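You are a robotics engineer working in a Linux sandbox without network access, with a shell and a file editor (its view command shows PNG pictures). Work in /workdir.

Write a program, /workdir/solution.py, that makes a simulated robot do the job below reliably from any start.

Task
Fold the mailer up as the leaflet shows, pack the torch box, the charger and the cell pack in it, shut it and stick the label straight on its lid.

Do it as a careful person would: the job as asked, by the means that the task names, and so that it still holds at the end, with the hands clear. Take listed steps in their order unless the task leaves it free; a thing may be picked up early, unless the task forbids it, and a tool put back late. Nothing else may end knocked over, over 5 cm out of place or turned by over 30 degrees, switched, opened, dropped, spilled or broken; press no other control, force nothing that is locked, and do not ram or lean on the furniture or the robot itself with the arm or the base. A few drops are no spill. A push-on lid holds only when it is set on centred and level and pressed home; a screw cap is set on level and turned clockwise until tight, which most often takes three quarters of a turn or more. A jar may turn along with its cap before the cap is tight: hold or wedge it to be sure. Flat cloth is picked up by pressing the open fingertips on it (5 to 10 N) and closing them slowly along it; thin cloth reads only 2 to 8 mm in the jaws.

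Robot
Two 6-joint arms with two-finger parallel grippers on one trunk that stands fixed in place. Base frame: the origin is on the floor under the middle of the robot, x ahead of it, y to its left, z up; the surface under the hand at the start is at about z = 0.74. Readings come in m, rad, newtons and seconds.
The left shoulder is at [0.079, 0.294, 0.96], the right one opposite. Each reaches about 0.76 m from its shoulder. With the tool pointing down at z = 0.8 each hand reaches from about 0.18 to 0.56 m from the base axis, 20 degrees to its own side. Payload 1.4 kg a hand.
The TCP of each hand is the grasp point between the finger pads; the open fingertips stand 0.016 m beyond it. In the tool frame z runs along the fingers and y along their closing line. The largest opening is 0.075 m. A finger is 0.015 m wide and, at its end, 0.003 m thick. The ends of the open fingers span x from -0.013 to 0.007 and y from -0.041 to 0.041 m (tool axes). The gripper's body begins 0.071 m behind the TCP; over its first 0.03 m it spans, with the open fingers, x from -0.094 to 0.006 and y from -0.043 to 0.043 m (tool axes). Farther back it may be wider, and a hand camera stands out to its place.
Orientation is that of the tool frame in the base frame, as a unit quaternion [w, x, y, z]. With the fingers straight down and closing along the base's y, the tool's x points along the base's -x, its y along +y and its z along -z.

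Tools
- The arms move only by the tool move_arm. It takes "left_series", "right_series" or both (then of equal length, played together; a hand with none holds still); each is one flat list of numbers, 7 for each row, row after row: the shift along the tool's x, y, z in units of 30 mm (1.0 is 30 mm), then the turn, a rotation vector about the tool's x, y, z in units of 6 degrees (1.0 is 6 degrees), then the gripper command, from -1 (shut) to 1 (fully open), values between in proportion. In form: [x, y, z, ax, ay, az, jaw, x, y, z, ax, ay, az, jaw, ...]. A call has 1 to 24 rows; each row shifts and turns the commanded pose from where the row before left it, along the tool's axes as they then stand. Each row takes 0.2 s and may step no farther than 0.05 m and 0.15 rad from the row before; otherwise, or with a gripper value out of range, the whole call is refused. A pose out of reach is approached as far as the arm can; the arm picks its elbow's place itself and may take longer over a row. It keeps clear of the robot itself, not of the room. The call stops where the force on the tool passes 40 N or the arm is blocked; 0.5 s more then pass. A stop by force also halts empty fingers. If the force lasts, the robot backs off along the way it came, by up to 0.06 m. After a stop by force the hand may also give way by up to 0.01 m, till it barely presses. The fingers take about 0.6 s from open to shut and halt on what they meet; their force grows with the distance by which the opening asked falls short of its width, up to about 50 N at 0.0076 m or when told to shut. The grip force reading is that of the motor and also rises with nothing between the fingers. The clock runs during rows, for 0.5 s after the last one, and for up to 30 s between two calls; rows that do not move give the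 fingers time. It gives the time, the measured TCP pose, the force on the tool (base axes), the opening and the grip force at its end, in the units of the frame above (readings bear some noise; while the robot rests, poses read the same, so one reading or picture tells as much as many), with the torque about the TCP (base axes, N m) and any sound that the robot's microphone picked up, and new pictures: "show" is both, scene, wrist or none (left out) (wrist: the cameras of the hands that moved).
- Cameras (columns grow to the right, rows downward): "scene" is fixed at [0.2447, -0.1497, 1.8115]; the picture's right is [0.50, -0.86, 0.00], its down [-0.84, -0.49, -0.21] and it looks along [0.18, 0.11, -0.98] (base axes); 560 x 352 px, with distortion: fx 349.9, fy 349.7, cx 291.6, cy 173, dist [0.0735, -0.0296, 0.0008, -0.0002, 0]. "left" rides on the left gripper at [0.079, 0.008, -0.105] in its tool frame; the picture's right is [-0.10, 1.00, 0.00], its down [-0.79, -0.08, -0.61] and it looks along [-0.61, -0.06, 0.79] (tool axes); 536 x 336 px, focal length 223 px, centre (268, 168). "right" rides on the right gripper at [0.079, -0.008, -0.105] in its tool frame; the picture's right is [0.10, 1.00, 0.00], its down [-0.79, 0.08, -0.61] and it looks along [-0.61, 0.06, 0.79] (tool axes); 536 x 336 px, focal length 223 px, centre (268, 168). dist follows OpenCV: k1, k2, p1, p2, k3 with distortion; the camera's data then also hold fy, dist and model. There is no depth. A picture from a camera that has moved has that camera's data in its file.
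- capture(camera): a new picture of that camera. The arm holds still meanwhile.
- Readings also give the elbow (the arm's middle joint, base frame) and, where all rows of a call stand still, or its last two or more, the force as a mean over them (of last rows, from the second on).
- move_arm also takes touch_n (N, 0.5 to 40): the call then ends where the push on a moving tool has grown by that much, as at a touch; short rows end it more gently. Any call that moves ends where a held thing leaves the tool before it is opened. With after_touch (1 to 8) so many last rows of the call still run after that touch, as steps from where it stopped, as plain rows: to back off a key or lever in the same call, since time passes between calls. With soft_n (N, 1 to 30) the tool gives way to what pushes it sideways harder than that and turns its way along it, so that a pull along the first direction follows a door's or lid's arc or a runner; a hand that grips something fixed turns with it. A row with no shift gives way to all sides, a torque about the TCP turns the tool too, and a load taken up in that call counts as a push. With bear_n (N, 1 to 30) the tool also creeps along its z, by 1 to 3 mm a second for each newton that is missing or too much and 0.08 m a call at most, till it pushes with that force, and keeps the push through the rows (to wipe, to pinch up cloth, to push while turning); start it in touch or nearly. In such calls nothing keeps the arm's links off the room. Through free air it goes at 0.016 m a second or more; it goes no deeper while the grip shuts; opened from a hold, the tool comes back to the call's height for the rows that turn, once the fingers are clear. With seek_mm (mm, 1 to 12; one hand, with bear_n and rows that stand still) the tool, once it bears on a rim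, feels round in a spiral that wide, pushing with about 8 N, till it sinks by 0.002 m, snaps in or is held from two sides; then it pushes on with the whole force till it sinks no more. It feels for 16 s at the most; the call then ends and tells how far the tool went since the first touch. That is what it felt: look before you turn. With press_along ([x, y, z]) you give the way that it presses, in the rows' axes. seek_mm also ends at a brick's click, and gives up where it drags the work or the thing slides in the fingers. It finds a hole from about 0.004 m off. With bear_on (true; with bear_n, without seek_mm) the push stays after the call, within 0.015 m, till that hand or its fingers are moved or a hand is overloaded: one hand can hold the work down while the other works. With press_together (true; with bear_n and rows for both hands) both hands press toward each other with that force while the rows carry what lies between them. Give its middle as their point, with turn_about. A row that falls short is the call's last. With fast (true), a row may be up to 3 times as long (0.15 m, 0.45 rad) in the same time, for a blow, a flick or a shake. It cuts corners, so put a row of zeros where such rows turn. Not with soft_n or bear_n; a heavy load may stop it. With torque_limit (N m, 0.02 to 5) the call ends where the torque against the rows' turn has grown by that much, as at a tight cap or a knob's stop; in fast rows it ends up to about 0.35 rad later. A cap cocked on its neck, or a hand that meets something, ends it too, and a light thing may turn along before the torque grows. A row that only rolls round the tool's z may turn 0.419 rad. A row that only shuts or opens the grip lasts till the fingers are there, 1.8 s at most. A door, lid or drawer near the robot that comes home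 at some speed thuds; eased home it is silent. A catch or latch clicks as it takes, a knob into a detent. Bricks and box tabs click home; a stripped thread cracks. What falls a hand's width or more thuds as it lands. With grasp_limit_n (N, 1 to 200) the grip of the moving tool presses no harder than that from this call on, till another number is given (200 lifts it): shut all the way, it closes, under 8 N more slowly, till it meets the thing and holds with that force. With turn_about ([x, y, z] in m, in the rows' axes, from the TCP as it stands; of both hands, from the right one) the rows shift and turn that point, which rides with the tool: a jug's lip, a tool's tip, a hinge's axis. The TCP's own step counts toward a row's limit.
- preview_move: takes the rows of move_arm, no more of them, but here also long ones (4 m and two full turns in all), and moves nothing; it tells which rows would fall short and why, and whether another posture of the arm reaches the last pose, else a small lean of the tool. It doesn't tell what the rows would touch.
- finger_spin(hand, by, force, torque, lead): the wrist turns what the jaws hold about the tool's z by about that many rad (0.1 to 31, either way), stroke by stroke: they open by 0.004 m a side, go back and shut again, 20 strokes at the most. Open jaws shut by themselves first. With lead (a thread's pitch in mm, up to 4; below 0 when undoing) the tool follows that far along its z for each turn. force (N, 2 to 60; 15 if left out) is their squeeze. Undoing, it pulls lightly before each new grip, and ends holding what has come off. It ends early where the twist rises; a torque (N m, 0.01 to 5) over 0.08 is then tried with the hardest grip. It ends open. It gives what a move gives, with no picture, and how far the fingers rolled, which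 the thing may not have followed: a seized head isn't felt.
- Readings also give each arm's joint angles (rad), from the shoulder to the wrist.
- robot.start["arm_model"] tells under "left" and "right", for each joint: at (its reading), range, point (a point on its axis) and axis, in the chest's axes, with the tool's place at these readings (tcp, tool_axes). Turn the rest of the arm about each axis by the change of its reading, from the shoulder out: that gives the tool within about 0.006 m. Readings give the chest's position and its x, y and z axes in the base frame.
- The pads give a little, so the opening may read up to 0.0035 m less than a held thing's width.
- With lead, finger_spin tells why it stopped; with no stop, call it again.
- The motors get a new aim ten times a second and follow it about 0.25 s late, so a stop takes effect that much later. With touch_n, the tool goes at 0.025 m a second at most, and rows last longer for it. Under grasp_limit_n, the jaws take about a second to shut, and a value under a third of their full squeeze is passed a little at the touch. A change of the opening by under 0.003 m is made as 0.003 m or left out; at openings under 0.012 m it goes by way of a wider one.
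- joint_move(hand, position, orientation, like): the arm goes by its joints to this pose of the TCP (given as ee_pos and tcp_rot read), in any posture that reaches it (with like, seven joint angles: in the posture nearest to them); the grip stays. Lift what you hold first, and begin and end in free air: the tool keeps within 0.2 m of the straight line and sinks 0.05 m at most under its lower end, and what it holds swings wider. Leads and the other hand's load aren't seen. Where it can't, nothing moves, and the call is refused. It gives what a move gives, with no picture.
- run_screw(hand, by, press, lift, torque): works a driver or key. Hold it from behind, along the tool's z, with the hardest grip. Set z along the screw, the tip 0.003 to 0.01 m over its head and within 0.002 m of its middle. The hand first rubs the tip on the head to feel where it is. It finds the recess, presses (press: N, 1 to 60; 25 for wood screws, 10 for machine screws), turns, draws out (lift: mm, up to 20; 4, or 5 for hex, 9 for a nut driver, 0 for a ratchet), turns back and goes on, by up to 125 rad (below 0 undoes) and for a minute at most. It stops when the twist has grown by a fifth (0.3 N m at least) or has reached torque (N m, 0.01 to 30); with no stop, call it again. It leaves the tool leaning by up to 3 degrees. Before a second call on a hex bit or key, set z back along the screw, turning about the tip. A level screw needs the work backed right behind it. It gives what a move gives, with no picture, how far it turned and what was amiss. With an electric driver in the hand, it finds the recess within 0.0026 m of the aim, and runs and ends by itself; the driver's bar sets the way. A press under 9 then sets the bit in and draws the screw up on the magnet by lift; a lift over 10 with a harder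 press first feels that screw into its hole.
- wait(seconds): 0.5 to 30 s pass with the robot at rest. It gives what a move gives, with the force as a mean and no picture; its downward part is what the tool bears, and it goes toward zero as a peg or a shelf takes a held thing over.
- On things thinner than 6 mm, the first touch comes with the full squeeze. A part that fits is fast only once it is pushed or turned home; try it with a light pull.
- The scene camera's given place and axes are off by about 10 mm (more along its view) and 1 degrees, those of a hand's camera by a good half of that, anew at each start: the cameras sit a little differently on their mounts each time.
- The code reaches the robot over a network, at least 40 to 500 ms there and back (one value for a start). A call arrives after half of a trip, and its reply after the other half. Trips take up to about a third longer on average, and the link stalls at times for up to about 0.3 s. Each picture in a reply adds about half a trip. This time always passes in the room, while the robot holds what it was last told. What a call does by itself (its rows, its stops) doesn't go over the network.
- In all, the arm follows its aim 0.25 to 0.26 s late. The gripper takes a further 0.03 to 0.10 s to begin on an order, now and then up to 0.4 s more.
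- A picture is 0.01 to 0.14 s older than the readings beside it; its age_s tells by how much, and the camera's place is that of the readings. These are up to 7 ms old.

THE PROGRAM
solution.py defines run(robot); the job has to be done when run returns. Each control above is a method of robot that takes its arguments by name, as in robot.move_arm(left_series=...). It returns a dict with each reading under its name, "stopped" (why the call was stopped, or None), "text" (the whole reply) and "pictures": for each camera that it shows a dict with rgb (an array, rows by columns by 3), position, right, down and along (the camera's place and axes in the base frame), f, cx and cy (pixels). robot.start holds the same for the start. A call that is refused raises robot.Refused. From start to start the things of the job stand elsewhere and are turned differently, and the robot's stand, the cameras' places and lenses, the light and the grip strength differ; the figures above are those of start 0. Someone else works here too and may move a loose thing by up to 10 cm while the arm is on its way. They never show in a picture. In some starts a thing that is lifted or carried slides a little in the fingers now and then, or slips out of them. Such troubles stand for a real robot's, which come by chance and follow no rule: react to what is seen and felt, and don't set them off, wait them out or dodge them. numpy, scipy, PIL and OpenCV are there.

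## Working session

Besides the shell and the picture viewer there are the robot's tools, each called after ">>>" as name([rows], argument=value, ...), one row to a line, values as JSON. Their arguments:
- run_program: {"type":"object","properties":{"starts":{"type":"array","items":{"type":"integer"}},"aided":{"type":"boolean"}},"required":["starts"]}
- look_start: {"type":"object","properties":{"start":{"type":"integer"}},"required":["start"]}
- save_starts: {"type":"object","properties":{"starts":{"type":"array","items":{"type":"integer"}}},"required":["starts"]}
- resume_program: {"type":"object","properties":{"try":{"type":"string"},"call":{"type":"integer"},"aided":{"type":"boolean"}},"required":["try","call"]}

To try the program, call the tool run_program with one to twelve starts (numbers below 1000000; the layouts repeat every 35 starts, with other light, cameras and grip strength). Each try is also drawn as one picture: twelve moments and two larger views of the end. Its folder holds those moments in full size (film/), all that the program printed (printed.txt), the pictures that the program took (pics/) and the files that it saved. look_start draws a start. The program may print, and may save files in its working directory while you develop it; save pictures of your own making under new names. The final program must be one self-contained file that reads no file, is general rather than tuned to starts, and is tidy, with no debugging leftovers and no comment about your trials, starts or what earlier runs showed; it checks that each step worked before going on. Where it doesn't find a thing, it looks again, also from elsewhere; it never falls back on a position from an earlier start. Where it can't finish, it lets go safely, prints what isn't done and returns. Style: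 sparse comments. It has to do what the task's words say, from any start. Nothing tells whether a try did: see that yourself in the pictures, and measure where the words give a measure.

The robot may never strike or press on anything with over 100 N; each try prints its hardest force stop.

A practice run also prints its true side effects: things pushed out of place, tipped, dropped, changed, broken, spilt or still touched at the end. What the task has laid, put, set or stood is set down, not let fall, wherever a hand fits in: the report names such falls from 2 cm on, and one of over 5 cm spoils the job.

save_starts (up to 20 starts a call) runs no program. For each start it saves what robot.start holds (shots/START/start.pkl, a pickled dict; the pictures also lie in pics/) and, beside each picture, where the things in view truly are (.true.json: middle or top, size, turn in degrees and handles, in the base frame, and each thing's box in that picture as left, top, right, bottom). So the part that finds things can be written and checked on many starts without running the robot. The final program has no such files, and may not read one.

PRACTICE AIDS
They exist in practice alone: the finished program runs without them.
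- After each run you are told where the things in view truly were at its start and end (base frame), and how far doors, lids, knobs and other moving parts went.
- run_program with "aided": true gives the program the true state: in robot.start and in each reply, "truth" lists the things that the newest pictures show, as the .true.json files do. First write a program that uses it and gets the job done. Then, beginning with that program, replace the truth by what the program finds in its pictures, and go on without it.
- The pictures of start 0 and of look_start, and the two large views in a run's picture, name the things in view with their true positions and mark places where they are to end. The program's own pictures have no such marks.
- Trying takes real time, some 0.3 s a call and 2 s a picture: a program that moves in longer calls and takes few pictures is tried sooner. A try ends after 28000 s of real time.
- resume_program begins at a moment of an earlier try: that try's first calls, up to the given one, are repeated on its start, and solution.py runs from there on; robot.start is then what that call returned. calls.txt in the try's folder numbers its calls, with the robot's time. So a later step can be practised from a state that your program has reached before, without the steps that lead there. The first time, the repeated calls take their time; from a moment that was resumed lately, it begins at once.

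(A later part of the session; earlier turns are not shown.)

>>> run_program(starts=[1,4,7,9,17,8,11,12,21], aided=true)

```text
start 1: the program ran to its end; ended at 831 s after 449 calls; force stops 0; side effects: sp mailer flap is still touched; picture: runs/103_start1/film.png
truly, at the start (base frame, m): mailer middle [0.411, 0.055, 0.741], turned -83.0 degrees; torch box middle [0.312, 0.351, 0.753], turned 141.0 degrees; mailer inside top [0.415, 0.055, 0.743], turned -83.0 degrees; charger middle [0.607, 0.314, 0.751], turned 164.0 degrees; cell pack middle [0.317, -0.252, 0.752], turned -79.0 degrees; label middle [0.479, -0.366, 0.815], turned -77.0 degrees; mailer right front ear middle [0.334, -0.078, 0.741], turned to -0.0 degrees (shut 90.0, open 0.0); mailer right wall top middle [0.43, -0.109, 0.741], turned to 0.0 degrees (shut 90.0, open 0.0); mailer right inner wall middle [0.434, -0.143, 0.741], turned to 0.0 degrees (shut 90.0, open 0.0); mailer right outer wall middle [0.426, -0.075, 0.741], turned to 0.0 degrees (shut 90.0, open 0.0); mailer left front ear middle [0.306, 0.166, 0.741], turned to -0.0 degrees (shut 90.0, open 0.0); mailer front wall middle [0.319, 0.044, 0.741], turned to 0.0 degrees (shut 90.0, open 0.0); mailer left outer wall middle [0.396, 0.184, 0.741], turned to 0.0 degrees (shut 90.0, open 0.0); mailer left wall top middle [0.392, 0.218, 0.741], turned to 0.0 degrees (shut 90.0, open 0.0); mailer left inner wall middle [0.388, 0.252, 0.741], turned to 0.0 degrees (shut 90.0, open 0.0); mailer right back ear middle [0.517, -0.056, 0.741], turned to 0.0 degrees (shut 90.0, open 0.0)
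truly, at the end (base frame, m): mailer middle [0.396, -0.02, 0.741], turned -107.0 degrees; torch box middle [0.416, 0.03, 0.756], turned 69.0 degrees; mailer inside top [0.4, -0.021, 0.743], turned -107.0 degrees; charger middle [0.402, -0.017, 0.754], turned 73.0 degrees; cell pack middle [0.389, -0.058, 0.755], turned 71.0 degrees; label middle [0.479, -0.366, 0.815], turned -77.0 degrees; mailer left lid wing middle [0.453, 0.069, 0.859], turned to 51.3 degrees (shut 90.0, open 0.0); mailer left wall top middle [0.425, 0.071, 0.804], turned to 93.7 degrees (shut 90.0, open 0.0); mailer right lid wing middle [0.393, -0.126, 0.859], turned to 50.4 degrees (shut 90.0, open 0.0); mailer left front ear middle [0.392, 0.081, 0.772], turned to 89.5 degrees (shut 90.0, open 0.0); mailer left outer wall middle [0.426, 0.074, 0.773], turned to 89.6 degrees (shut 90.0, open 0.0); mailer left inner wall middle [0.424, 0.067, 0.773], turned to 85.6 degrees (shut 90.0, open 0.0); mailer right wall top middle [0.368, -0.111, 0.804], turned to 94.2 degrees (shut 90.0, open 0.0); mailer tuck flap middle [0.399, -0.021, 0.913], turned to 89.5 degrees (shut 90.0, open 0.0); mailer right outer wall middle [0.367, -0.114, 0.773], turned to 89.6 degrees (shut 90.0, open 0.0); mailer right inner wall middle [0.369, -0.107, 0.773], turned to 85.2 degrees (shut 90.0, open 0.0)
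truly, parts that move: mailer right front ear turns from 90 (shut) to 0 (open) degrees: -0 at the start, -0 to 168.4 on the way, 89.5 at the end; mailer right wall top turns from 90 (shut) to 0 (open) degrees: 0 at the start, 0 to 99.4 on the way, 94.2 at the end; mailer right inner wall turns from 90 (shut) to 0 (open) degrees: 0 at the start, 0 to 108.7 on the way, 85.2 at the end; mailer right outer wall turns from 90 (shut) to 0 (open) degrees: 0 at the start, -0.4 to 90.4 on the way, 89.6 at the end; mailer left front ear turns from 90 (shut) to 0 (open) degrees: -0 at the start, -0 to 170.9 on the way, 89.5 at the end; mailer front wall turns from 90 (shut) to 0 (open) degrees: 0 at the start, 0 to 123.4 on the way, 89.5 at the end; mailer left outer wall turns from 90 (shut) to 0 (open) degrees: 0 at the start, 0 to 90.4 on the way, 89.6 at the end; mailer left wall top turns from 90 (shut) to 0 (open) degrees: 0 at the start, -5 to 98.2 on the way, 93.7 at the end
ENDED Stuck('could not take hold of the left wall')

start 4: the program ran to its end; ended at 593 s after 346 calls; force stops 1, the hardest at 40 N; side effects: sp mailer front is still touched; picture: runs/103_start4/film.png
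truly, at the start (base frame, m): mailer middle [0.496, 0.15, 0.741], turned 121.0 degrees; torch box middle [0.302, 0.296, 0.753], turned -10.0 degrees; mailer inside top [0.493, 0.148, 0.743], turned 121.0 degrees; charger middle [0.577, 0.391, 0.751], turned -52.0 degrees; cell pack middle [0.285, -0.137, 0.752], turned 34.0 degrees; label middle [0.506, -0.225, 0.815], turned -78.0 degrees; mailer tuck flap middle [0.262, 0.011, 0.741], turned to -0.0 degrees (shut 90.0, open 0.0); mailer right back ear middle [0.355, 0.208, 0.741], turned to 0.0 degrees (shut 90.0, open 0.0); mailer lid middle [0.338, 0.056, 0.741], turned to -0.0 degrees (shut 90.0, open 0.0); mailer left lid wing middle [0.393, -0.04, 0.741], turned to 0.0 degrees (shut 90.0, open 0.0); mailer right lid wing middle [0.28, 0.15, 0.741], turned to 0.0 degrees (shut 90.0, open 0.0); mailer right inner wall middle [0.394, 0.321, 0.741], turned to 0.0 degrees (shut 90.0, open 0.0); mailer right wall top middle [0.412, 0.292, 0.741], turned to 0.0 degrees (shut 90.0, open 0.0); mailer right outer wall middle [0.43, 0.262, 0.741], turned to 0.0 degrees (shut 90.0, open 0.0); mailer back wall middle [0.416, 0.102, 0.741], turned to -0.0 degrees (shut 90.0, open 0.0); mailer left back ear middle [0.48, -0.002, 0.741], turned to 0.0 degrees (shut 90.0, open 0.0)
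truly, at the end (base frame, m): mailer middle [0.44, 0.096, 0.743], turned -93.0 degrees; torch box middle [0.338, 0.5, 0.753], turned 130.0 degrees; mailer inside top [0.444, 0.096, 0.744], turned -93.0 degrees; charger middle [0.56, 0.435, 0.751], turned -39.0 degrees; cell pack middle [0.357, -0.25, 0.752], turned -79.0 degrees; label middle [0.506, -0.225, 0.815], turned -78.0 degrees; mailer left front ear middle [0.41, 0.192, 0.775], turned to 89.9 degrees (shut 90.0, open 0.0); mailer front wall middle [0.378, 0.099, 0.776], turned to 88.1 degrees (shut 90.0, open 0.0); mailer right back ear middle [0.496, -0.002, 0.783], turned to 90.1 degrees (shut 90.0, open 0.0); mailer right front ear middle [0.401, 0.003, 0.775], turned to 90.1 degrees (shut 90.0, open 0.0); mailer left outer wall middle [0.446, 0.226, 0.743], turned to 0.8 degrees (shut 90.0, open 0.0); mailer right lid wing middle [0.564, -0.008, 0.848], turned to 60.3 degrees (shut 90.0, open 0.0); mailer right outer wall middle [0.434, -0.034, 0.743], turned to 0.1 degrees (shut 90.0, open 0.0); mailer left wall top middle [0.447, 0.261, 0.744], turned to 1.0 degrees (shut 90.0, open 0.0); mailer right wall top middle [0.432, -0.069, 0.743], turned to 0.2 degrees (shut 90.0, open 0.0); mailer left back ear middle [0.505, 0.188, 0.782], turned to 89.8 degrees (shut 90.0, open 0.0)
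truly, parts that move: mailer tuck flap turns from 90 (shut) to 0 (open) degrees: -0 at the start, -1.1 to -0 on the way, -0.5 at the end; mailer right back ear turns from 90 (shut) to 0 (open) degrees: 0 at the start, -1.2 to 172 on the way, 90.1 at the end; mailer lid turns from 90 (shut) to 0 (open) degrees: -0 at the start, -0 to 3.3 on the way, 0.4 at the end; mailer left lid wing turns from 90 (shut) to 0 (open) degrees: 0 at the start, 0 to 13.8 on the way, 13.6 at the end; mailer right lid wing turns from 90 (shut) to 0 (open) degrees: 0 at the start, 0 to 112 on the way, 60.3 at the end; mailer right inner wall turns from 90 (shut) to 0 (open) degrees: 0 at the start, 0 to 0.1 on the way, 0.1 at the end; mailer right wall top turns from 90 (shut) to 0 (open) degrees: 0 at the start, 0 to 0.2 on the way, 0.2 at the end; mailer right outer wall turns from 90 (shut) to 0 (open) degrees: 0 at the start, -0.2 to 0.3 on the way, 0.1 at the end
ENDED Stuck('could not set the back wall upright')

start 7: the program ran to its end; ended at 615 s after 315 calls; force stops 2, the hardest at 40 N; side effects: none; picture: runs/103_start7/film.png
truly, at the start (base frame, m): mailer middle [0.445, 0.086, 0.741], turned -103.0 degrees; torch box middle [0.595, 0.38, 0.753], turned -136.0 degrees; mailer inside top [0.449, 0.085, 0.743], turned -103.0 degrees; charger middle [0.378, 0.364, 0.751], turned -20.0 degrees; cell pack middle [0.411, -0.438, 0.752], turned 168.0 degrees; label middle [0.649, -0.372, 0.815], turned -94.0 degrees; mailer front wall middle [0.354, 0.107, 0.741], turned to 0.0 degrees (shut 90.0, open 0.0); mailer left front ear middle [0.384, 0.226, 0.741], turned to -0.0 degrees (shut 90.0, open 0.0); mailer right front ear middle [0.327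, -0.012, 0.741], turned to -0.0 degrees (shut 90.0, open 0.0); mailer left outer wall middle [0.475, 0.212, 0.741], turned to 0.0 degrees (shut 90.0, open 0.0); mailer right outer wall middle [0.415, -0.041, 0.741], turned to 0.0 degrees (shut 90.0, open 0.0); mailer left wall top middle [0.483, 0.246, 0.741], turned to 0.0 degrees (shut 90.0, open 0.0); mailer right wall top middle [0.407, -0.075, 0.741], turned to 0.0 degrees (shut 90.0, open 0.0); mailer left inner wall middle [0.491, 0.28, 0.741], turned to 0.0 degrees (shut 90.0, open 0.0); mailer back wall middle [0.535, 0.064, 0.741], turned to -0.0 degrees (shut 90.0, open 0.0); mailer right inner wall middle [0.399, -0.108, 0.741], turned to 0.0 degrees (shut 90.0, open 0.0)
truly, at the end (base frame, m): mailer middle [0.449, 0.041, 0.741], turned -95.0 degrees; torch box middle [0.526, 0.407, 0.753], turned -44.0 degrees; mailer inside top [0.453, 0.041, 0.743], turned -95.0 degrees; charger middle [0.378, 0.364, 0.751], turned -20.0 degrees; cell pack middle [0.411, -0.438, 0.752], turned 168.0 degrees; label middle [0.649, -0.372, 0.815], turned -94.0 degrees; mailer left lid wing middle [0.52, 0.145, 0.866], turned to 13.0 degrees (shut 90.0, open 0.0); mailer left front ear middle [0.423, 0.139, 0.772], turned to 89.9 degrees (shut 90.0, open 0.0); mailer left inner wall middle [0.462, 0.195, 0.791], turned to 58.5 degrees (shut 90.0, open 0.0); mailer left back ear middle [0.492, 0.133, 0.773], turned to 89.8 degrees (shut 90.0, open 0.0); mailer left outer wall middle [0.46, 0.17, 0.749], turned to 13.8 degrees (shut 90.0, open 0.0); mailer left wall top middle [0.463, 0.202, 0.759], turned to 35.2 degrees (shut 90.0, open 0.0); mailer lid middle [0.515, 0.035, 0.864], turned to -0.3 degrees (shut 90.0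, open 0.0); mailer front wall middle [0.387, 0.047, 0.773], turned to 88.6 degrees (shut 90.0, open 0.0); mailer back wall middle [0.511, 0.036, 0.773], turned to 87.7 degrees (shut 90.0, open 0.0); mailer tuck flap middle [0.519, 0.035, 0.952], turned to -0.5 degrees (shut 90.0, open 0.0)
truly, parts that move: mailer front wall turns from 90 (shut) to 0 (open) degrees: 0 at the start, -3.6 to 123.1 on the way, 88.6 at the end; mailer left front ear turns from 90 (shut) to 0 (open) degrees: -0 at the start, -0 to 171.6 on the way, 89.9 at the end; mailer right front ear turns from 90 (shut) to 0 (open) degrees: -0 at the start, -0 to 170.3 on the way, 89.5 at the end; mailer left outer wall turns from 90 (shut) to 0 (open) degrees: 0 at the start, -0.1 to 90.7 on the way, 13.8 at the end; mailer right outer wall turns from 90 (shut) to 0 (open) degrees: 0 at the start, -0.9 to 91.8 on the way, 89.6 at the end; mailer left wall top turns from 90 (shut) to 0 (open) degrees: 0 at the start, 0 to 78.2 on the way, 35.2 at the end; mailer right wall top turns from 90 (shut) to 0 (open) degrees: 0 at the start, 0 to 83.4 on the way, 81 at the end; mailer left inner wall turns from 90 (shut) to 0 (open) degrees: 0 at the start, 0 to 114.4 on the way, 58.5 at the end
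ENDED Stuck('could not take hold of the left wall')

start 9: the program ran to its end; ended at 886 s after 618 calls; force stops 0; side effects: sp mailer flap is still touched; picture: runs/103_start9/film.png
truly, at the start (base frame, m): mailer middle [0.335, 0.061, 0.741], turned -92.0 degrees; torch box middle [0.37, 0.479, 0.753], turned -96.0 degrees; mailer inside top [0.339, 0.061, 0.743], turned -92.0 degrees; charger middle [0.268, 0.321, 0.751], turned -28.0 degrees; cell pack middle [0.323, -0.251, 0.752], turned -175.0 degrees; label middle [0.483, -0.166, 0.815], turned -111.0 degrees; mailer right front ear middle [0.24, -0.059, 0.741], turned to -0.0 degrees (shut 90.0, open 0.0); mailer right outer wall middle [0.331, -0.069, 0.741], turned to 0.0 degrees (shut 90.0, open 0.0); mailer right wall top middle [0.33, -0.104, 0.741], turned to 0.0 degrees (shut 90.0, open 0.0); mailer right inner wall middle [0.329, -0.138, 0.741], turned to 0.0 degrees (shut 90.0, open 0.0); mailer front wall middle [0.242, 0.063, 0.741], turned to 0.0 degrees (shut 90.0, open 0.0); mailer right back ear middle [0.423, -0.064, 0.741], turned to 0.0 degrees (shut 90.0, open 0.0); mailer left wall top middle [0.339, 0.225, 0.741], turned to 0.0 degrees (shut 90.0, open 0.0); mailer left inner wall middle [0.34, 0.26, 0.741], turned to 0.0 degrees (shut 90.0, open 0.0); mailer left outer wall middle [0.338, 0.191, 0.741], turned to 0.0 degrees (shut 90.0, open 0.0); mailer back wall middle [0.428, 0.058, 0.741], turned to -0.0 degrees (shut 90.0, open 0.0)
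truly, at the end (base frame, m): mailer middle [0.394, 0.019, 0.741], turned -113.0 degrees; torch box middle [0.41, 0.07, 0.756], turned -113.0 degrees; mailer inside top [0.398, 0.018, 0.743], turned -113.0 degrees; charger middle [0.393, 0.029, 0.754], turned -112.0 degrees; cell pack middle [0.384, -0.017, 0.755], turned 67.0 degrees; label middle [0.483, -0.166, 0.815], turned -111.0 degrees; mailer left lid wing middle [0.457, 0.102, 0.857], turned to 52.1 degrees (shut 90.0, open 0.0); mailer left wall top middle [0.431, 0.107, 0.804], turned to 93.5 degrees (shut 90.0, open 0.0); mailer right lid wing middle [0.378, -0.085, 0.857], turned to 49.4 degrees (shut 90.0, open 0.0); mailer left front ear middle [0.4, 0.12, 0.772], turned to 89.6 degrees (shut 90.0, open 0.0); mailer left outer wall middle [0.433, 0.11, 0.773], turned to 89.6 degrees (shut 90.0, open 0.0); mailer left inner wall middle [0.43, 0.103, 0.773], turned to 85.8 degrees (shut 90.0, open 0.0); mailer right wall top middle [0.356, -0.068, 0.804], turned to 94.0 degrees (shut 90.0, open 0.0); mailer tuck flap middle [0.393, 0.02, 0.91], turned to 90.3 degrees (shut 90.0, open 0.0); mailer right outer wall middle [0.355, -0.071, 0.773], turned to 89.6 degrees (shut 90.0, open 0.0); mailer right inner wall middle [0.358, -0.065, 0.773], turned to 85.4 degrees (shut 90.0, open 0.0)
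truly, parts that move: mailer right front ear turns from 90 (shut) to 0 (open) degrees: -0 at the start, -0 to 171.6 on the way, 89.6 at the end; mailer right outer wall turns from 90 (shut) to 0 (open) degrees: 0 at the start, 0 to 90.4 on the way, 89.6 at the end; mailer right wall top turns from 90 (shut) to 0 (open) degrees: 0 at the start, 0 to 99.4 on the way, 94 at the end; mailer right inner wall turns from 90 (shut) to 0 (open) degrees: 0 at the start, 0 to 109.2 on the way, 85.4 at the end; mailer front wall turns from 90 (shut) to 0 (open) degrees: 0 at the start, 0 to 123.9 on the way, 90.4 at the end; mailer right back ear turns from 90 (shut) to 0 (open) degrees: 0 at the start, -3.4 to 172 on the way, 89.6 at the end; mailer left wall top turns from 90 (shut) to 0 (open) degrees: 0 at the start, 0 to 95.2 on the way, 93.5 at the end; mailer left inner wall turns from 90 (shut) to 0 (open) degrees: 0 at the start, 0 to 110.2 on the way, 85.8 at the end
ENDED Stuck('could not take hold of the left wall')

start 17: the program ran to its end; ended at 502 s after 282 calls; force stops 0; side effects: sp mailer front is still touched; picture: runs/103_start17/film.png
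truly, at the start (base frame, m): mailer middle [0.375, 0.008, 0.741], turned -106.0 degrees; torch box middle [0.353, 0.31, 0.753], turned 34.0 degrees; mailer inside top [0.378, 0.007, 0.743], turned -106.0 degrees; charger middle [0.646, 0.305, 0.751], turned -141.0 degrees; cell pack middle [0.312, -0.443, 0.752], turned -22.0 degrees; label middle [0.475, -0.364, 0.815], turned -88.0 degrees; mailer right wall top middle [0.329, -0.151, 0.741], turned to 0.0 degrees (shut 90.0, open 0.0); mailer right inner wall middle [0.32, -0.184, 0.741], turned to 0.0 degrees (shut 90.0, open 0.0); mailer right outer wall middle [0.339, -0.117, 0.741], turned to 0.0 degrees (shut 90.0, open 0.0); mailer right front ear middle [0.253, -0.085, 0.741], turned to -0.0 degrees (shut 90.0, open 0.0); mailer right back ear middle [0.429, -0.135, 0.741], turned to 0.0 degrees (shut 90.0, open 0.0); mailer front wall middle [0.285, 0.033, 0.741], turned to 0.0 degrees (shut 90.0, open 0.0); mailer left front ear middle [0.32, 0.151, 0.741], turned to -0.0 degrees (shut 90.0, open 0.0); mailer left outer wall middle [0.41, 0.133, 0.741], turned to 0.0 degrees (shut 90.0, open 0.0); mailer left wall top middle [0.42, 0.166, 0.741], turned to 0.0 degrees (shut 90.0, open 0.0); mailer back wall middle [0.464, -0.018, 0.741], turned to -0.0 degrees (shut 90.0, open 0.0)
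truly, at the end (base frame, m): mailer middle [0.437, 0.052, 0.742], turned -91.0 degrees; torch box middle [0.354, 0.372, 0.753], turned 103.0 degrees; mailer inside top [0.441, 0.052, 0.744], turned -91.0 degrees; charger middle [0.536, 0.454, 0.751], turned -106.0 degrees; cell pack middle [0.312, -0.443, 0.752], turned -22.0 degrees; label middle [0.475, -0.364, 0.815], turned -88.0 degrees; mailer right front ear middle [0.399, -0.051, 0.774], turned to 71.5 degrees (shut 90.0, open 0.0); mailer left front ear middle [0.404, 0.147, 0.774], turned to 91.6 degrees (shut 90.0, open 0.0); mailer front wall middle [0.375, 0.053, 0.774], turned to 87.7 degrees (shut 90.0, open 0.0); mailer right outer wall middle [0.434, -0.078, 0.743], turned to 0.5 degrees (shut 90.0, open 0.0); mailer left outer wall middle [0.44, 0.182, 0.742], turned to 0.0 degrees (shut 90.0, open 0.0); mailer right wall top middle [0.434, -0.113, 0.743], turned to -0.1 degrees (shut 90.0, open 0.0); mailer right back ear middle [0.491, -0.046, 0.782], turned to 86.4 degrees (shut 90.0, open 0.0); mailer left back ear middle [0.495, 0.145, 0.782], turned to 91.6 degrees (shut 90.0, open 0.0); mailer right inner wall middle [0.433, -0.147, 0.743], turned to -0.1 degrees (shut 90.0, open 0.0); mailer left inner wall middle [0.441, 0.251, 0.743], turned to -0.0 degrees (shut 90.0, open 0.0)
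truly, parts that move: mailer right wall top turns from 90 (shut) to 0 (open) degrees: 0 at the start, -0.1 to 0 on the way, -0.1 at the end; mailer right inner wall turns from 90 (shut) to 0 (open) degrees: 0 at the start, -0.1 to 0 on the way, -0.1 at the end; mailer right outer wall turns from 90 (shut) to 0 (open) degrees: 0 at the start, 0 to 1.3 on the way, 0.5 at the end; mailer right front ear turns from 90 (shut) to 0 (open) degrees: -0 at the start, -0 to 170.9 on the way, 71.5 at the end; mailer right back ear turns from 90 (shut) to 0 (open) degrees: 0 at the start, -1.3 to 172 on the way, 86.4 at the end; mailer front wall turns from 90 (shut) to 0 (open) degrees: 0 at the start, 0 to 123.7 on the way, 87.7 at the end; mailer left front ear turns from 90 (shut) to 0 (open) degrees: -0 at the start, -0 to 170.9 on the way, 91.6 at the end; mailer left outer wall turns from 90 (shut) to 0 (open) degrees: 0 at the start, 0 to 0.7 on the way, 0 at the end
ENDED Stuck('could not set the back wall upright')

start 8: the program ran to its end; ended at 179 s after 89 calls; force stops 0; side effects: none; picture: runs/103_start8/film.png
truly, at the start (base frame, m): mailer middle [0.306, 0.085, 0.741], turned -89.0 degrees; torch box middle [0.36, 0.394, 0.753], turned -136.0 degrees; mailer inside top [0.31, 0.085, 0.743], turned -89.0 degrees; charger middle [0.475, 0.293, 0.751], turned -142.0 degrees; cell pack middle [0.406, -0.118, 0.752], turned 115.0 degrees; label middle [0.318, -0.386, 0.815], turned -84.0 degrees; mailer right wall top middle [0.309, -0.079, 0.741], turned to 0.0 degrees (shut 90.0, open 0.0); mailer right outer wall middle [0.308, -0.045, 0.741], turned to 0.0 degrees (shut 90.0, open 0.0); mailer right inner wall middle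 [0.309, -0.114, 0.741], turned to 0.0 degrees (shut 90.0, open 0.0); mailer left back ear middle [0.395, 0.209, 0.741], turned to 0.0 degrees (shut 90.0, open 0.0); mailer left outer wall middle [0.303, 0.215, 0.741], turned to 0.0 degrees (shut 90.0, open 0.0); mailer left wall top middle [0.303, 0.25, 0.741], turned to 0.0 degrees (shut 90.0, open 0.0); mailer left inner wall middle [0.302, 0.284, 0.741], turned to 0.0 degrees (shut 90.0, open 0.0); mailer right back ear middle [0.4, -0.035, 0.741], turned to 0.0 degrees (shut 90.0, open 0.0); mailer right front ear middle [0.216, -0.039, 0.741], turned to -0.0 degrees (shut 90.0, open 0.0); mailer left lid wing middle [0.489, 0.199, 0.741], turned to 0.0 degrees (shut 90.0, open 0.0)
truly, at the end (base frame, m): mailer middle [0.306, 0.085, 0.741], turned -89.0 degrees; torch box middle [0.36, 0.394, 0.753], turned -136.0 degrees; mailer inside top [0.31, 0.085, 0.743], turned -89.0 degrees; charger middle [0.475, 0.293, 0.751], turned -142.0 degrees; cell pack middle [0.406, -0.118, 0.752], turned 115.0 degrees; label middle [0.318, -0.386, 0.815], turned -84.0 degrees; black lead middle [0.324, 0.545, 0.743]; label feeder middle [0.353, -0.382, 0.777], turned -84.0 degrees; black plug middle [0.436, 0.517, 0.746], turned -90.0 degrees; black plug middle [0.436, 0.573, 0.746], turned -90.0 degrees; green plug middle [0.436, 0.632, 0.746], turned -90.0 degrees; mailer left inner wall middle [0.302, 0.284, 0.741], turned to 0.0 degrees (shut 90.0, open 0.0); mailer right inner wall middle [0.309, -0.114, 0.741], turned to 0.0 degrees (shut 90.0, open 0.0); mailer left wall top middle [0.303, 0.25, 0.741], turned to 0.0 degrees (shut 90.0, open 0.0); mailer right wall top middle [0.309, -0.079, 0.741], turned to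 0.0 degrees (shut 90.0, open 0.0); mailer left front ear middle [0.212, 0.206, 0.741], turned to -0.0 degrees (shut 90.0, open 0.0)
truly, parts that move: mailer right wall top turns from 90 (shut) to 0 (open) degrees: 0 at the start, 0 to 0 on the way, 0 at the end; mailer right outer wall turns from 90 (shut) to 0 (open) degrees: 0 at the start, 0 to 0 on the way, 0 at the end; mailer right inner wall turns from 90 (shut) to 0 (open) degrees: 0 at the start, 0 to 0 on the way, 0 at the end; mailer left back ear turns from 90 (shut) to 0 (open) degrees: 0 at the start, 0 to 0 on the way, 0 at the end; mailer left outer wall turns from 90 (shut) to 0 (open) degrees: 0 at the start, 0 to 0 on the way, 0 at the end; mailer left wall top turns from 90 (shut) to 0 (open) degrees: 0 at the start, 0 to 0 on the way, 0 at the end; mailer left inner wall turns from 90 (shut) to 0 (open) degrees: 0 at the start, 0 to 0 on the way, 0 at the end; mailer right back ear turns from 90 (shut) to 0 (open) degrees: 0 at the start, 0 to 0 on the way, 0 at the end

start 11: the program ran to its end; ended at 168 s after 92 calls; force stops 0; side effects: sp label is still touched; picture: runs/103_start11/film.png
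truly, at the start (base frame, m): mailer middle [0.429, 0.041, 0.741], turned -9.0 degrees; torch box middle [0.506, 0.418, 0.753], turned -31.0 degrees; mailer inside top [0.43, 0.045, 0.743], turned -9.0 degrees; charger middle [0.261, 0.222, 0.751], turned -99.0 degrees; cell pack middle [0.256, -0.198, 0.752], turned -74.0 degrees; label middle [0.375, -0.282, 0.815], turned -53.0 degrees; mailer left front ear middle [0.294, -0.029, 0.741], turned to -0.0 degrees (shut 90.0, open 0.0); mailer front wall middle [0.414, -0.05, 0.741], turned to 0.0 degrees (shut 90.0, open 0.0); label feeder middle [0.403, -0.261, 0.777], turned -53.0 degrees; mailer left back ear middle [0.324, 0.152, 0.741], turned to 0.0 degrees (shut 90.0, open 0.0); mailer left lid wing middle [0.351, 0.242, 0.741], turned to 0.0 degrees (shut 90.0, open 0.0); mailer left wall top middle [0.267, 0.068, 0.741], turned to 0.0 degrees (shut 90.0, open 0.0); mailer left outer wall middle [0.301, 0.063, 0.741], turned to 0.0 degrees (shut 90.0, open 0.0); mailer left inner wall middle [0.233, 0.074, 0.741], turned to 0.0 degrees (shut 90.0, open 0.0); mailer back wall middle [0.445, 0.133, 0.741], turned to -0.0 degrees (shut 90.0, open 0.0); mailer right front ear middle [0.535, -0.069, 0.741], turned to -0.0 degrees (shut 90.0, open 0.0)
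truly, at the end (base frame, m): mailer middle [0.429, 0.041, 0.741], turned -9.0 degrees; torch box middle [0.506, 0.418, 0.753], turned -31.0 degrees; mailer inside top [0.43, 0.045, 0.743], turned -9.0 degrees; charger middle [0.261, 0.222, 0.751], turned -99.0 degrees; cell pack middle [0.256, -0.198, 0.752], turned -74.0 degrees; label middle [0.36, -0.288, 0.876], turned -52.0 degrees; label feeder middle [0.403, -0.261, 0.777], turned -53.0 degrees; black lead middle [0.324, 0.645, 0.743]; mailer front wall middle [0.414, -0.05, 0.741], turned to 0.0 degrees (shut 90.0, open 0.0); black plug middle [0.436, 0.617, 0.746], turned -90.0 degrees; mailer right front ear middle [0.535, -0.069, 0.741], turned to -0.0 degrees (shut 90.0, open 0.0); black plug middle [0.436, 0.673, 0.746], turned -90.0 degrees; mailer left front ear middle [0.294, -0.029, 0.741], turned to -0.0 degrees (shut 90.0, open 0.0); green plug middle [0.436, 0.732, 0.746], turned -90.0 degrees; mailer left lid wing middle [0.351, 0.242, 0.741], turned to 0.0 degrees (shut 90.0, open 0.0); mailer right outer wall middle [0.558, 0.02, 0.741], turned to 0.0 degrees (shut 90.0, open 0.0)
truly, parts that move: mailer left front ear turns from 90 (shut) to 0 (open) degrees: -0 at the start, -0 to -0 on the way, -0 at the end; mailer front wall turns from 90 (shut) to 0 (open) degrees: 0 at the start, 0 to 0 on the way, 0 at the end; mailer left back ear turns from 90 (shut) to 0 (open) degrees: 0 at the start, 0 to 0 on the way, 0 at the end; mailer left lid wing turns from 90 (shut) to 0 (open) degrees: 0 at the start, 0 to 0 on the way, 0 at the end; mailer left wall top turns from 90 (shut) to 0 (open) degrees: 0 at the start, 0 to 0 on the way, 0 at the end; mailer left outer wall turns from 90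 (shut) to 0 (open) degrees: 0 at the start, 0 to 0 on the way, 0 at the end; mailer left inner wall turns from 90 (shut) to 0 (open) degrees: 0 at the start, 0 to 0 on the way, 0 at the end; mailer back wall turns from 90 (shut) to 0 (open) degrees: -0 at the start, -0 to -0 on the way, -0 at the end

start 12: the program ran to its end; ended at 163 s after 94 calls; force stops 0; side effects: sp label is still touched; picture: runs/103_start12/film.png
truly, at the start (base frame, m): mailer middle [0.386, -0.015, 0.741], turned -125.0 degrees; torch box middle [0.362, 0.207, 0.753], turned 105.0 degrees; mailer inside top [0.39, -0.017, 0.743], turned -125.0 degrees; charger middle [0.484, 0.337, 0.751], turned 22.0 degrees; cell pack middle [0.343, -0.346, 0.752], turned -154.0 degrees; label middle [0.567, -0.434, 0.815], turned -69.0 degrees; mailer right back ear middle [0.392, -0.167, 0.741], turned to 0.0 degrees (shut 90.0, open 0.0); mailer right wall top middle [0.292, -0.15, 0.741], turned to 0.0 degrees (shut 90.0, open 0.0); mailer left front ear middle [0.381, 0.138, 0.741], turned to -0.0 degrees (shut 90.0, open 0.0); mailer right inner wall middle [0.273, -0.178, 0.741], turned to 0.0 degrees (shut 90.0, open 0.0); mailer right outer wall middle [0.312, -0.121, 0.741], turned to 0.0 degrees (shut 90.0, open 0.0); mailer front wall middle [0.31, 0.038, 0.741], turned to 0.0 degrees (shut 90.0, open 0.0); mailer right lid wing middle [0.476, -0.211, 0.741], turned to 0.0 degrees (shut 90.0, open 0.0); mailer left outer wall middle [0.46, 0.092, 0.741], turned to 0.0 degrees (shut 90.0, open 0.0); mailer right front ear middle [0.241, -0.063, 0.741], turned to -0.0 degrees (shut 90.0, open 0.0); mailer left wall top middle [0.48, 0.121, 0.741], turned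 to 0.0 degrees (shut 90.0, open 0.0)
truly, at the end (base frame, m): mailer middle [0.386, -0.015, 0.741], turned -125.0 degrees; torch box middle [0.362, 0.207, 0.753], turned 105.0 degrees; mailer inside top [0.39, -0.017, 0.743], turned -125.0 degrees; charger middle [0.484, 0.337, 0.751], turned 22.0 degrees; cell pack middle [0.343, -0.346, 0.752], turned -154.0 degrees; label middle [0.588, -0.409, 0.872], turned -85.0 degrees; label feeder middle [0.6, -0.421, 0.777], turned -69.0 degrees; black lead middle [0.374, 0.495, 0.743]; mailer right lid wing middle [0.476, -0.211, 0.741], turned to 0.0 degrees (shut 90.0, open 0.0); mailer tuck flap middle [0.61, -0.17, 0.741], turned to -0.0 degrees (shut 90.0, open 0.0); mailer lid middle [0.538, -0.12, 0.741], turned to -0.0 degrees (shut 90.0, open 0.0); black plug middle [0.486, 0.523, 0.746], turned -90.0 degrees; mailer right back ear middle [0.392, -0.167, 0.741], turned to 0.0 degrees (shut 90.0, open 0.0); green plug middle [0.486, 0.582, 0.746], turned -90.0 degrees; black plug middle [0.486, 0.467, 0.746], turned -90.0 degrees; mailer back wall middle [0.463, -0.068, 0.741], turned to -0.0 degrees (shut 90.0, open 0.0)
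truly, parts that move: mailer right back ear turns from 90 (shut) to 0 (open) degrees: 0 at the start, 0 to 0 on the way, 0 at the end; mailer right wall top turns from 90 (shut) to 0 (open) degrees: 0 at the start, 0 to 0 on the way, 0 at the end; mailer left front ear turns from 90 (shut) to 0 (open) degrees: -0 at the start, -0 to -0 on the way, -0 at the end; mailer right inner wall turns from 90 (shut) to 0 (open) degrees: 0 at the start, 0 to 0 on the way, 0 at the end; mailer right outer wall turns from 90 (shut) to 0 (open) degrees: 0 at the start, 0 to 0 on the way, 0 at the end; mailer front wall turns from 90 (shut) to 0 (open) degrees: 0 at the start, 0 to 0 on the way, 0 at the end; mailer right lid wing turns from 90 (shut) to 0 (open) degrees: 0 at the start, 0 to 0 on the way, 0 at the end; mailer left outer wall turns from 90 (shut) to 0 (open) degrees: 0 at the start, 0 to 0 on the way, 0 at the end

start 21: the program ran to its end; ended at 159 s after 85 calls; force stops 0; side effects: sp label is still touched; picture: runs/103_start21/film.png
truly, at the start (base frame, m): mailer middle [0.473, -0.128, 0.741], turned -32.0 degrees; torch box middle [0.411, 0.169, 0.753], turned -30.0 degrees; mailer inside top [0.475, -0.125, 0.743], turned -32.0 degrees; charger middle [0.525, 0.283, 0.751], turned -117.0 degrees; cell pack middle [0.376, -0.33, 0.752], turned 97.0 degrees; label middle [0.557, -0.385, 0.815], turned -63.0 degrees; mailer left inner wall middle [0.303, -0.023, 0.741], turned to 0.0 degrees (shut 90.0, open 0.0); mailer left wall top middle [0.332, -0.041, 0.741], turned to 0.0 degrees (shut 90.0, open 0.0); mailer left outer wall middle [0.362, -0.06, 0.741], turned to 0.0 degrees (shut 90.0, open 0.0); mailer left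 back ear middle [0.417, 0.014, 0.741], turned to 0.0 degrees (shut 90.0, open 0.0); mailer left front ear middle [0.32, -0.142, 0.741], turned to -0.0 degrees (shut 90.0, open 0.0); mailer left lid wing middle [0.476, 0.088, 0.741], turned to 0.0 degrees (shut 90.0, open 0.0); mailer front wall middle [0.424, -0.207, 0.741], turned to 0.0 degrees (shut 90.0, open 0.0); mailer back wall middle [0.522, -0.049, 0.741], turned to -0.0 degrees (shut 90.0, open 0.0); mailer right front ear middle [0.528, -0.27, 0.741], turned to -0.0 degrees (shut 90.0, open 0.0); mailer lid middle [0.57, 0.029, 0.741], turned to -0.0 degrees (shut 90.0, open 0.0)
truly, at the end (base frame, m): mailer middle [0.473, -0.128, 0.741], turned -32.0 degrees; torch box middle [0.411, 0.169, 0.753], turned -30.0 degrees; mailer inside top [0.475, -0.125, 0.743], turned -32.0 degrees; charger middle [0.525, 0.283, 0.751], turned -117.0 degrees; cell pack middle [0.376, -0.33, 0.752], turned 97.0 degrees; label middle [0.544, -0.39, 0.881], turned -63.0 degrees; label feeder middle [0.589, -0.369, 0.777], turned -63.0 degrees; mailer right front ear middle [0.528, -0.27, 0.741], turned to -0.0 degrees (shut 90.0, open 0.0); black lead middle [0.374, 0.545, 0.743]; mailer right inner wall middle [0.642, -0.233, 0.741], turned to 0.0 degrees (shut 90.0, open 0.0); mailer right wall top middle [0.613, -0.215, 0.741], turned to 0.0 degrees (shut 90.0, open 0.0); mailer right outer wall middle [0.583, -0.196, 0.741], turned to 0.0 degrees (shut 90.0, open 0.0); mailer front wall middle [0.424, -0.207, 0.741], turned to 0.0 degrees (shut 90.0, open 0.0); black plug middle [0.486, 0.517, 0.746], turned -90.0 degrees; green plug middle [0.486, 0.632, 0.746], turned -90.0 degrees; mailer right back ear middle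 [0.625, -0.114, 0.741], turned to 0.0 degrees (shut 90.0, open 0.0)
truly, parts that move: mailer left inner wall turns from 90 (shut) to 0 (open) degrees: 0 at the start, 0 to 0 on the way, 0 at the end; mailer left wall top turns from 90 (shut) to 0 (open) degrees: 0 at the start, 0 to 0 on the way, 0 at the end; mailer left outer wall turns from 90 (shut) to 0 (open) degrees: 0 at the start, 0 to 0 on the way, 0 at the end; mailer left back ear turns from 90 (shut) to 0 (open) degrees: 0 at the start, 0 to 0 on the way, 0 at the end; mailer left front ear turns from 90 (shut) to 0 (open) degrees: -0 at the start, -0 to -0 on the way, -0 at the end; mailer left lid wing turns from 90 (shut) to 0 (open) degrees: 0 at the start, 0 to 0 on the way, 0 at the end; mailer front wall turns from 90 (shut) to 0 (open) degrees: 0 at the start, 0 to 0 on the way, 0 at the end; mailer back wall turns from 90 (shut) to 0 (open) degrees: -0 at the start, -0 to -0 on the way, -0 at the end
```

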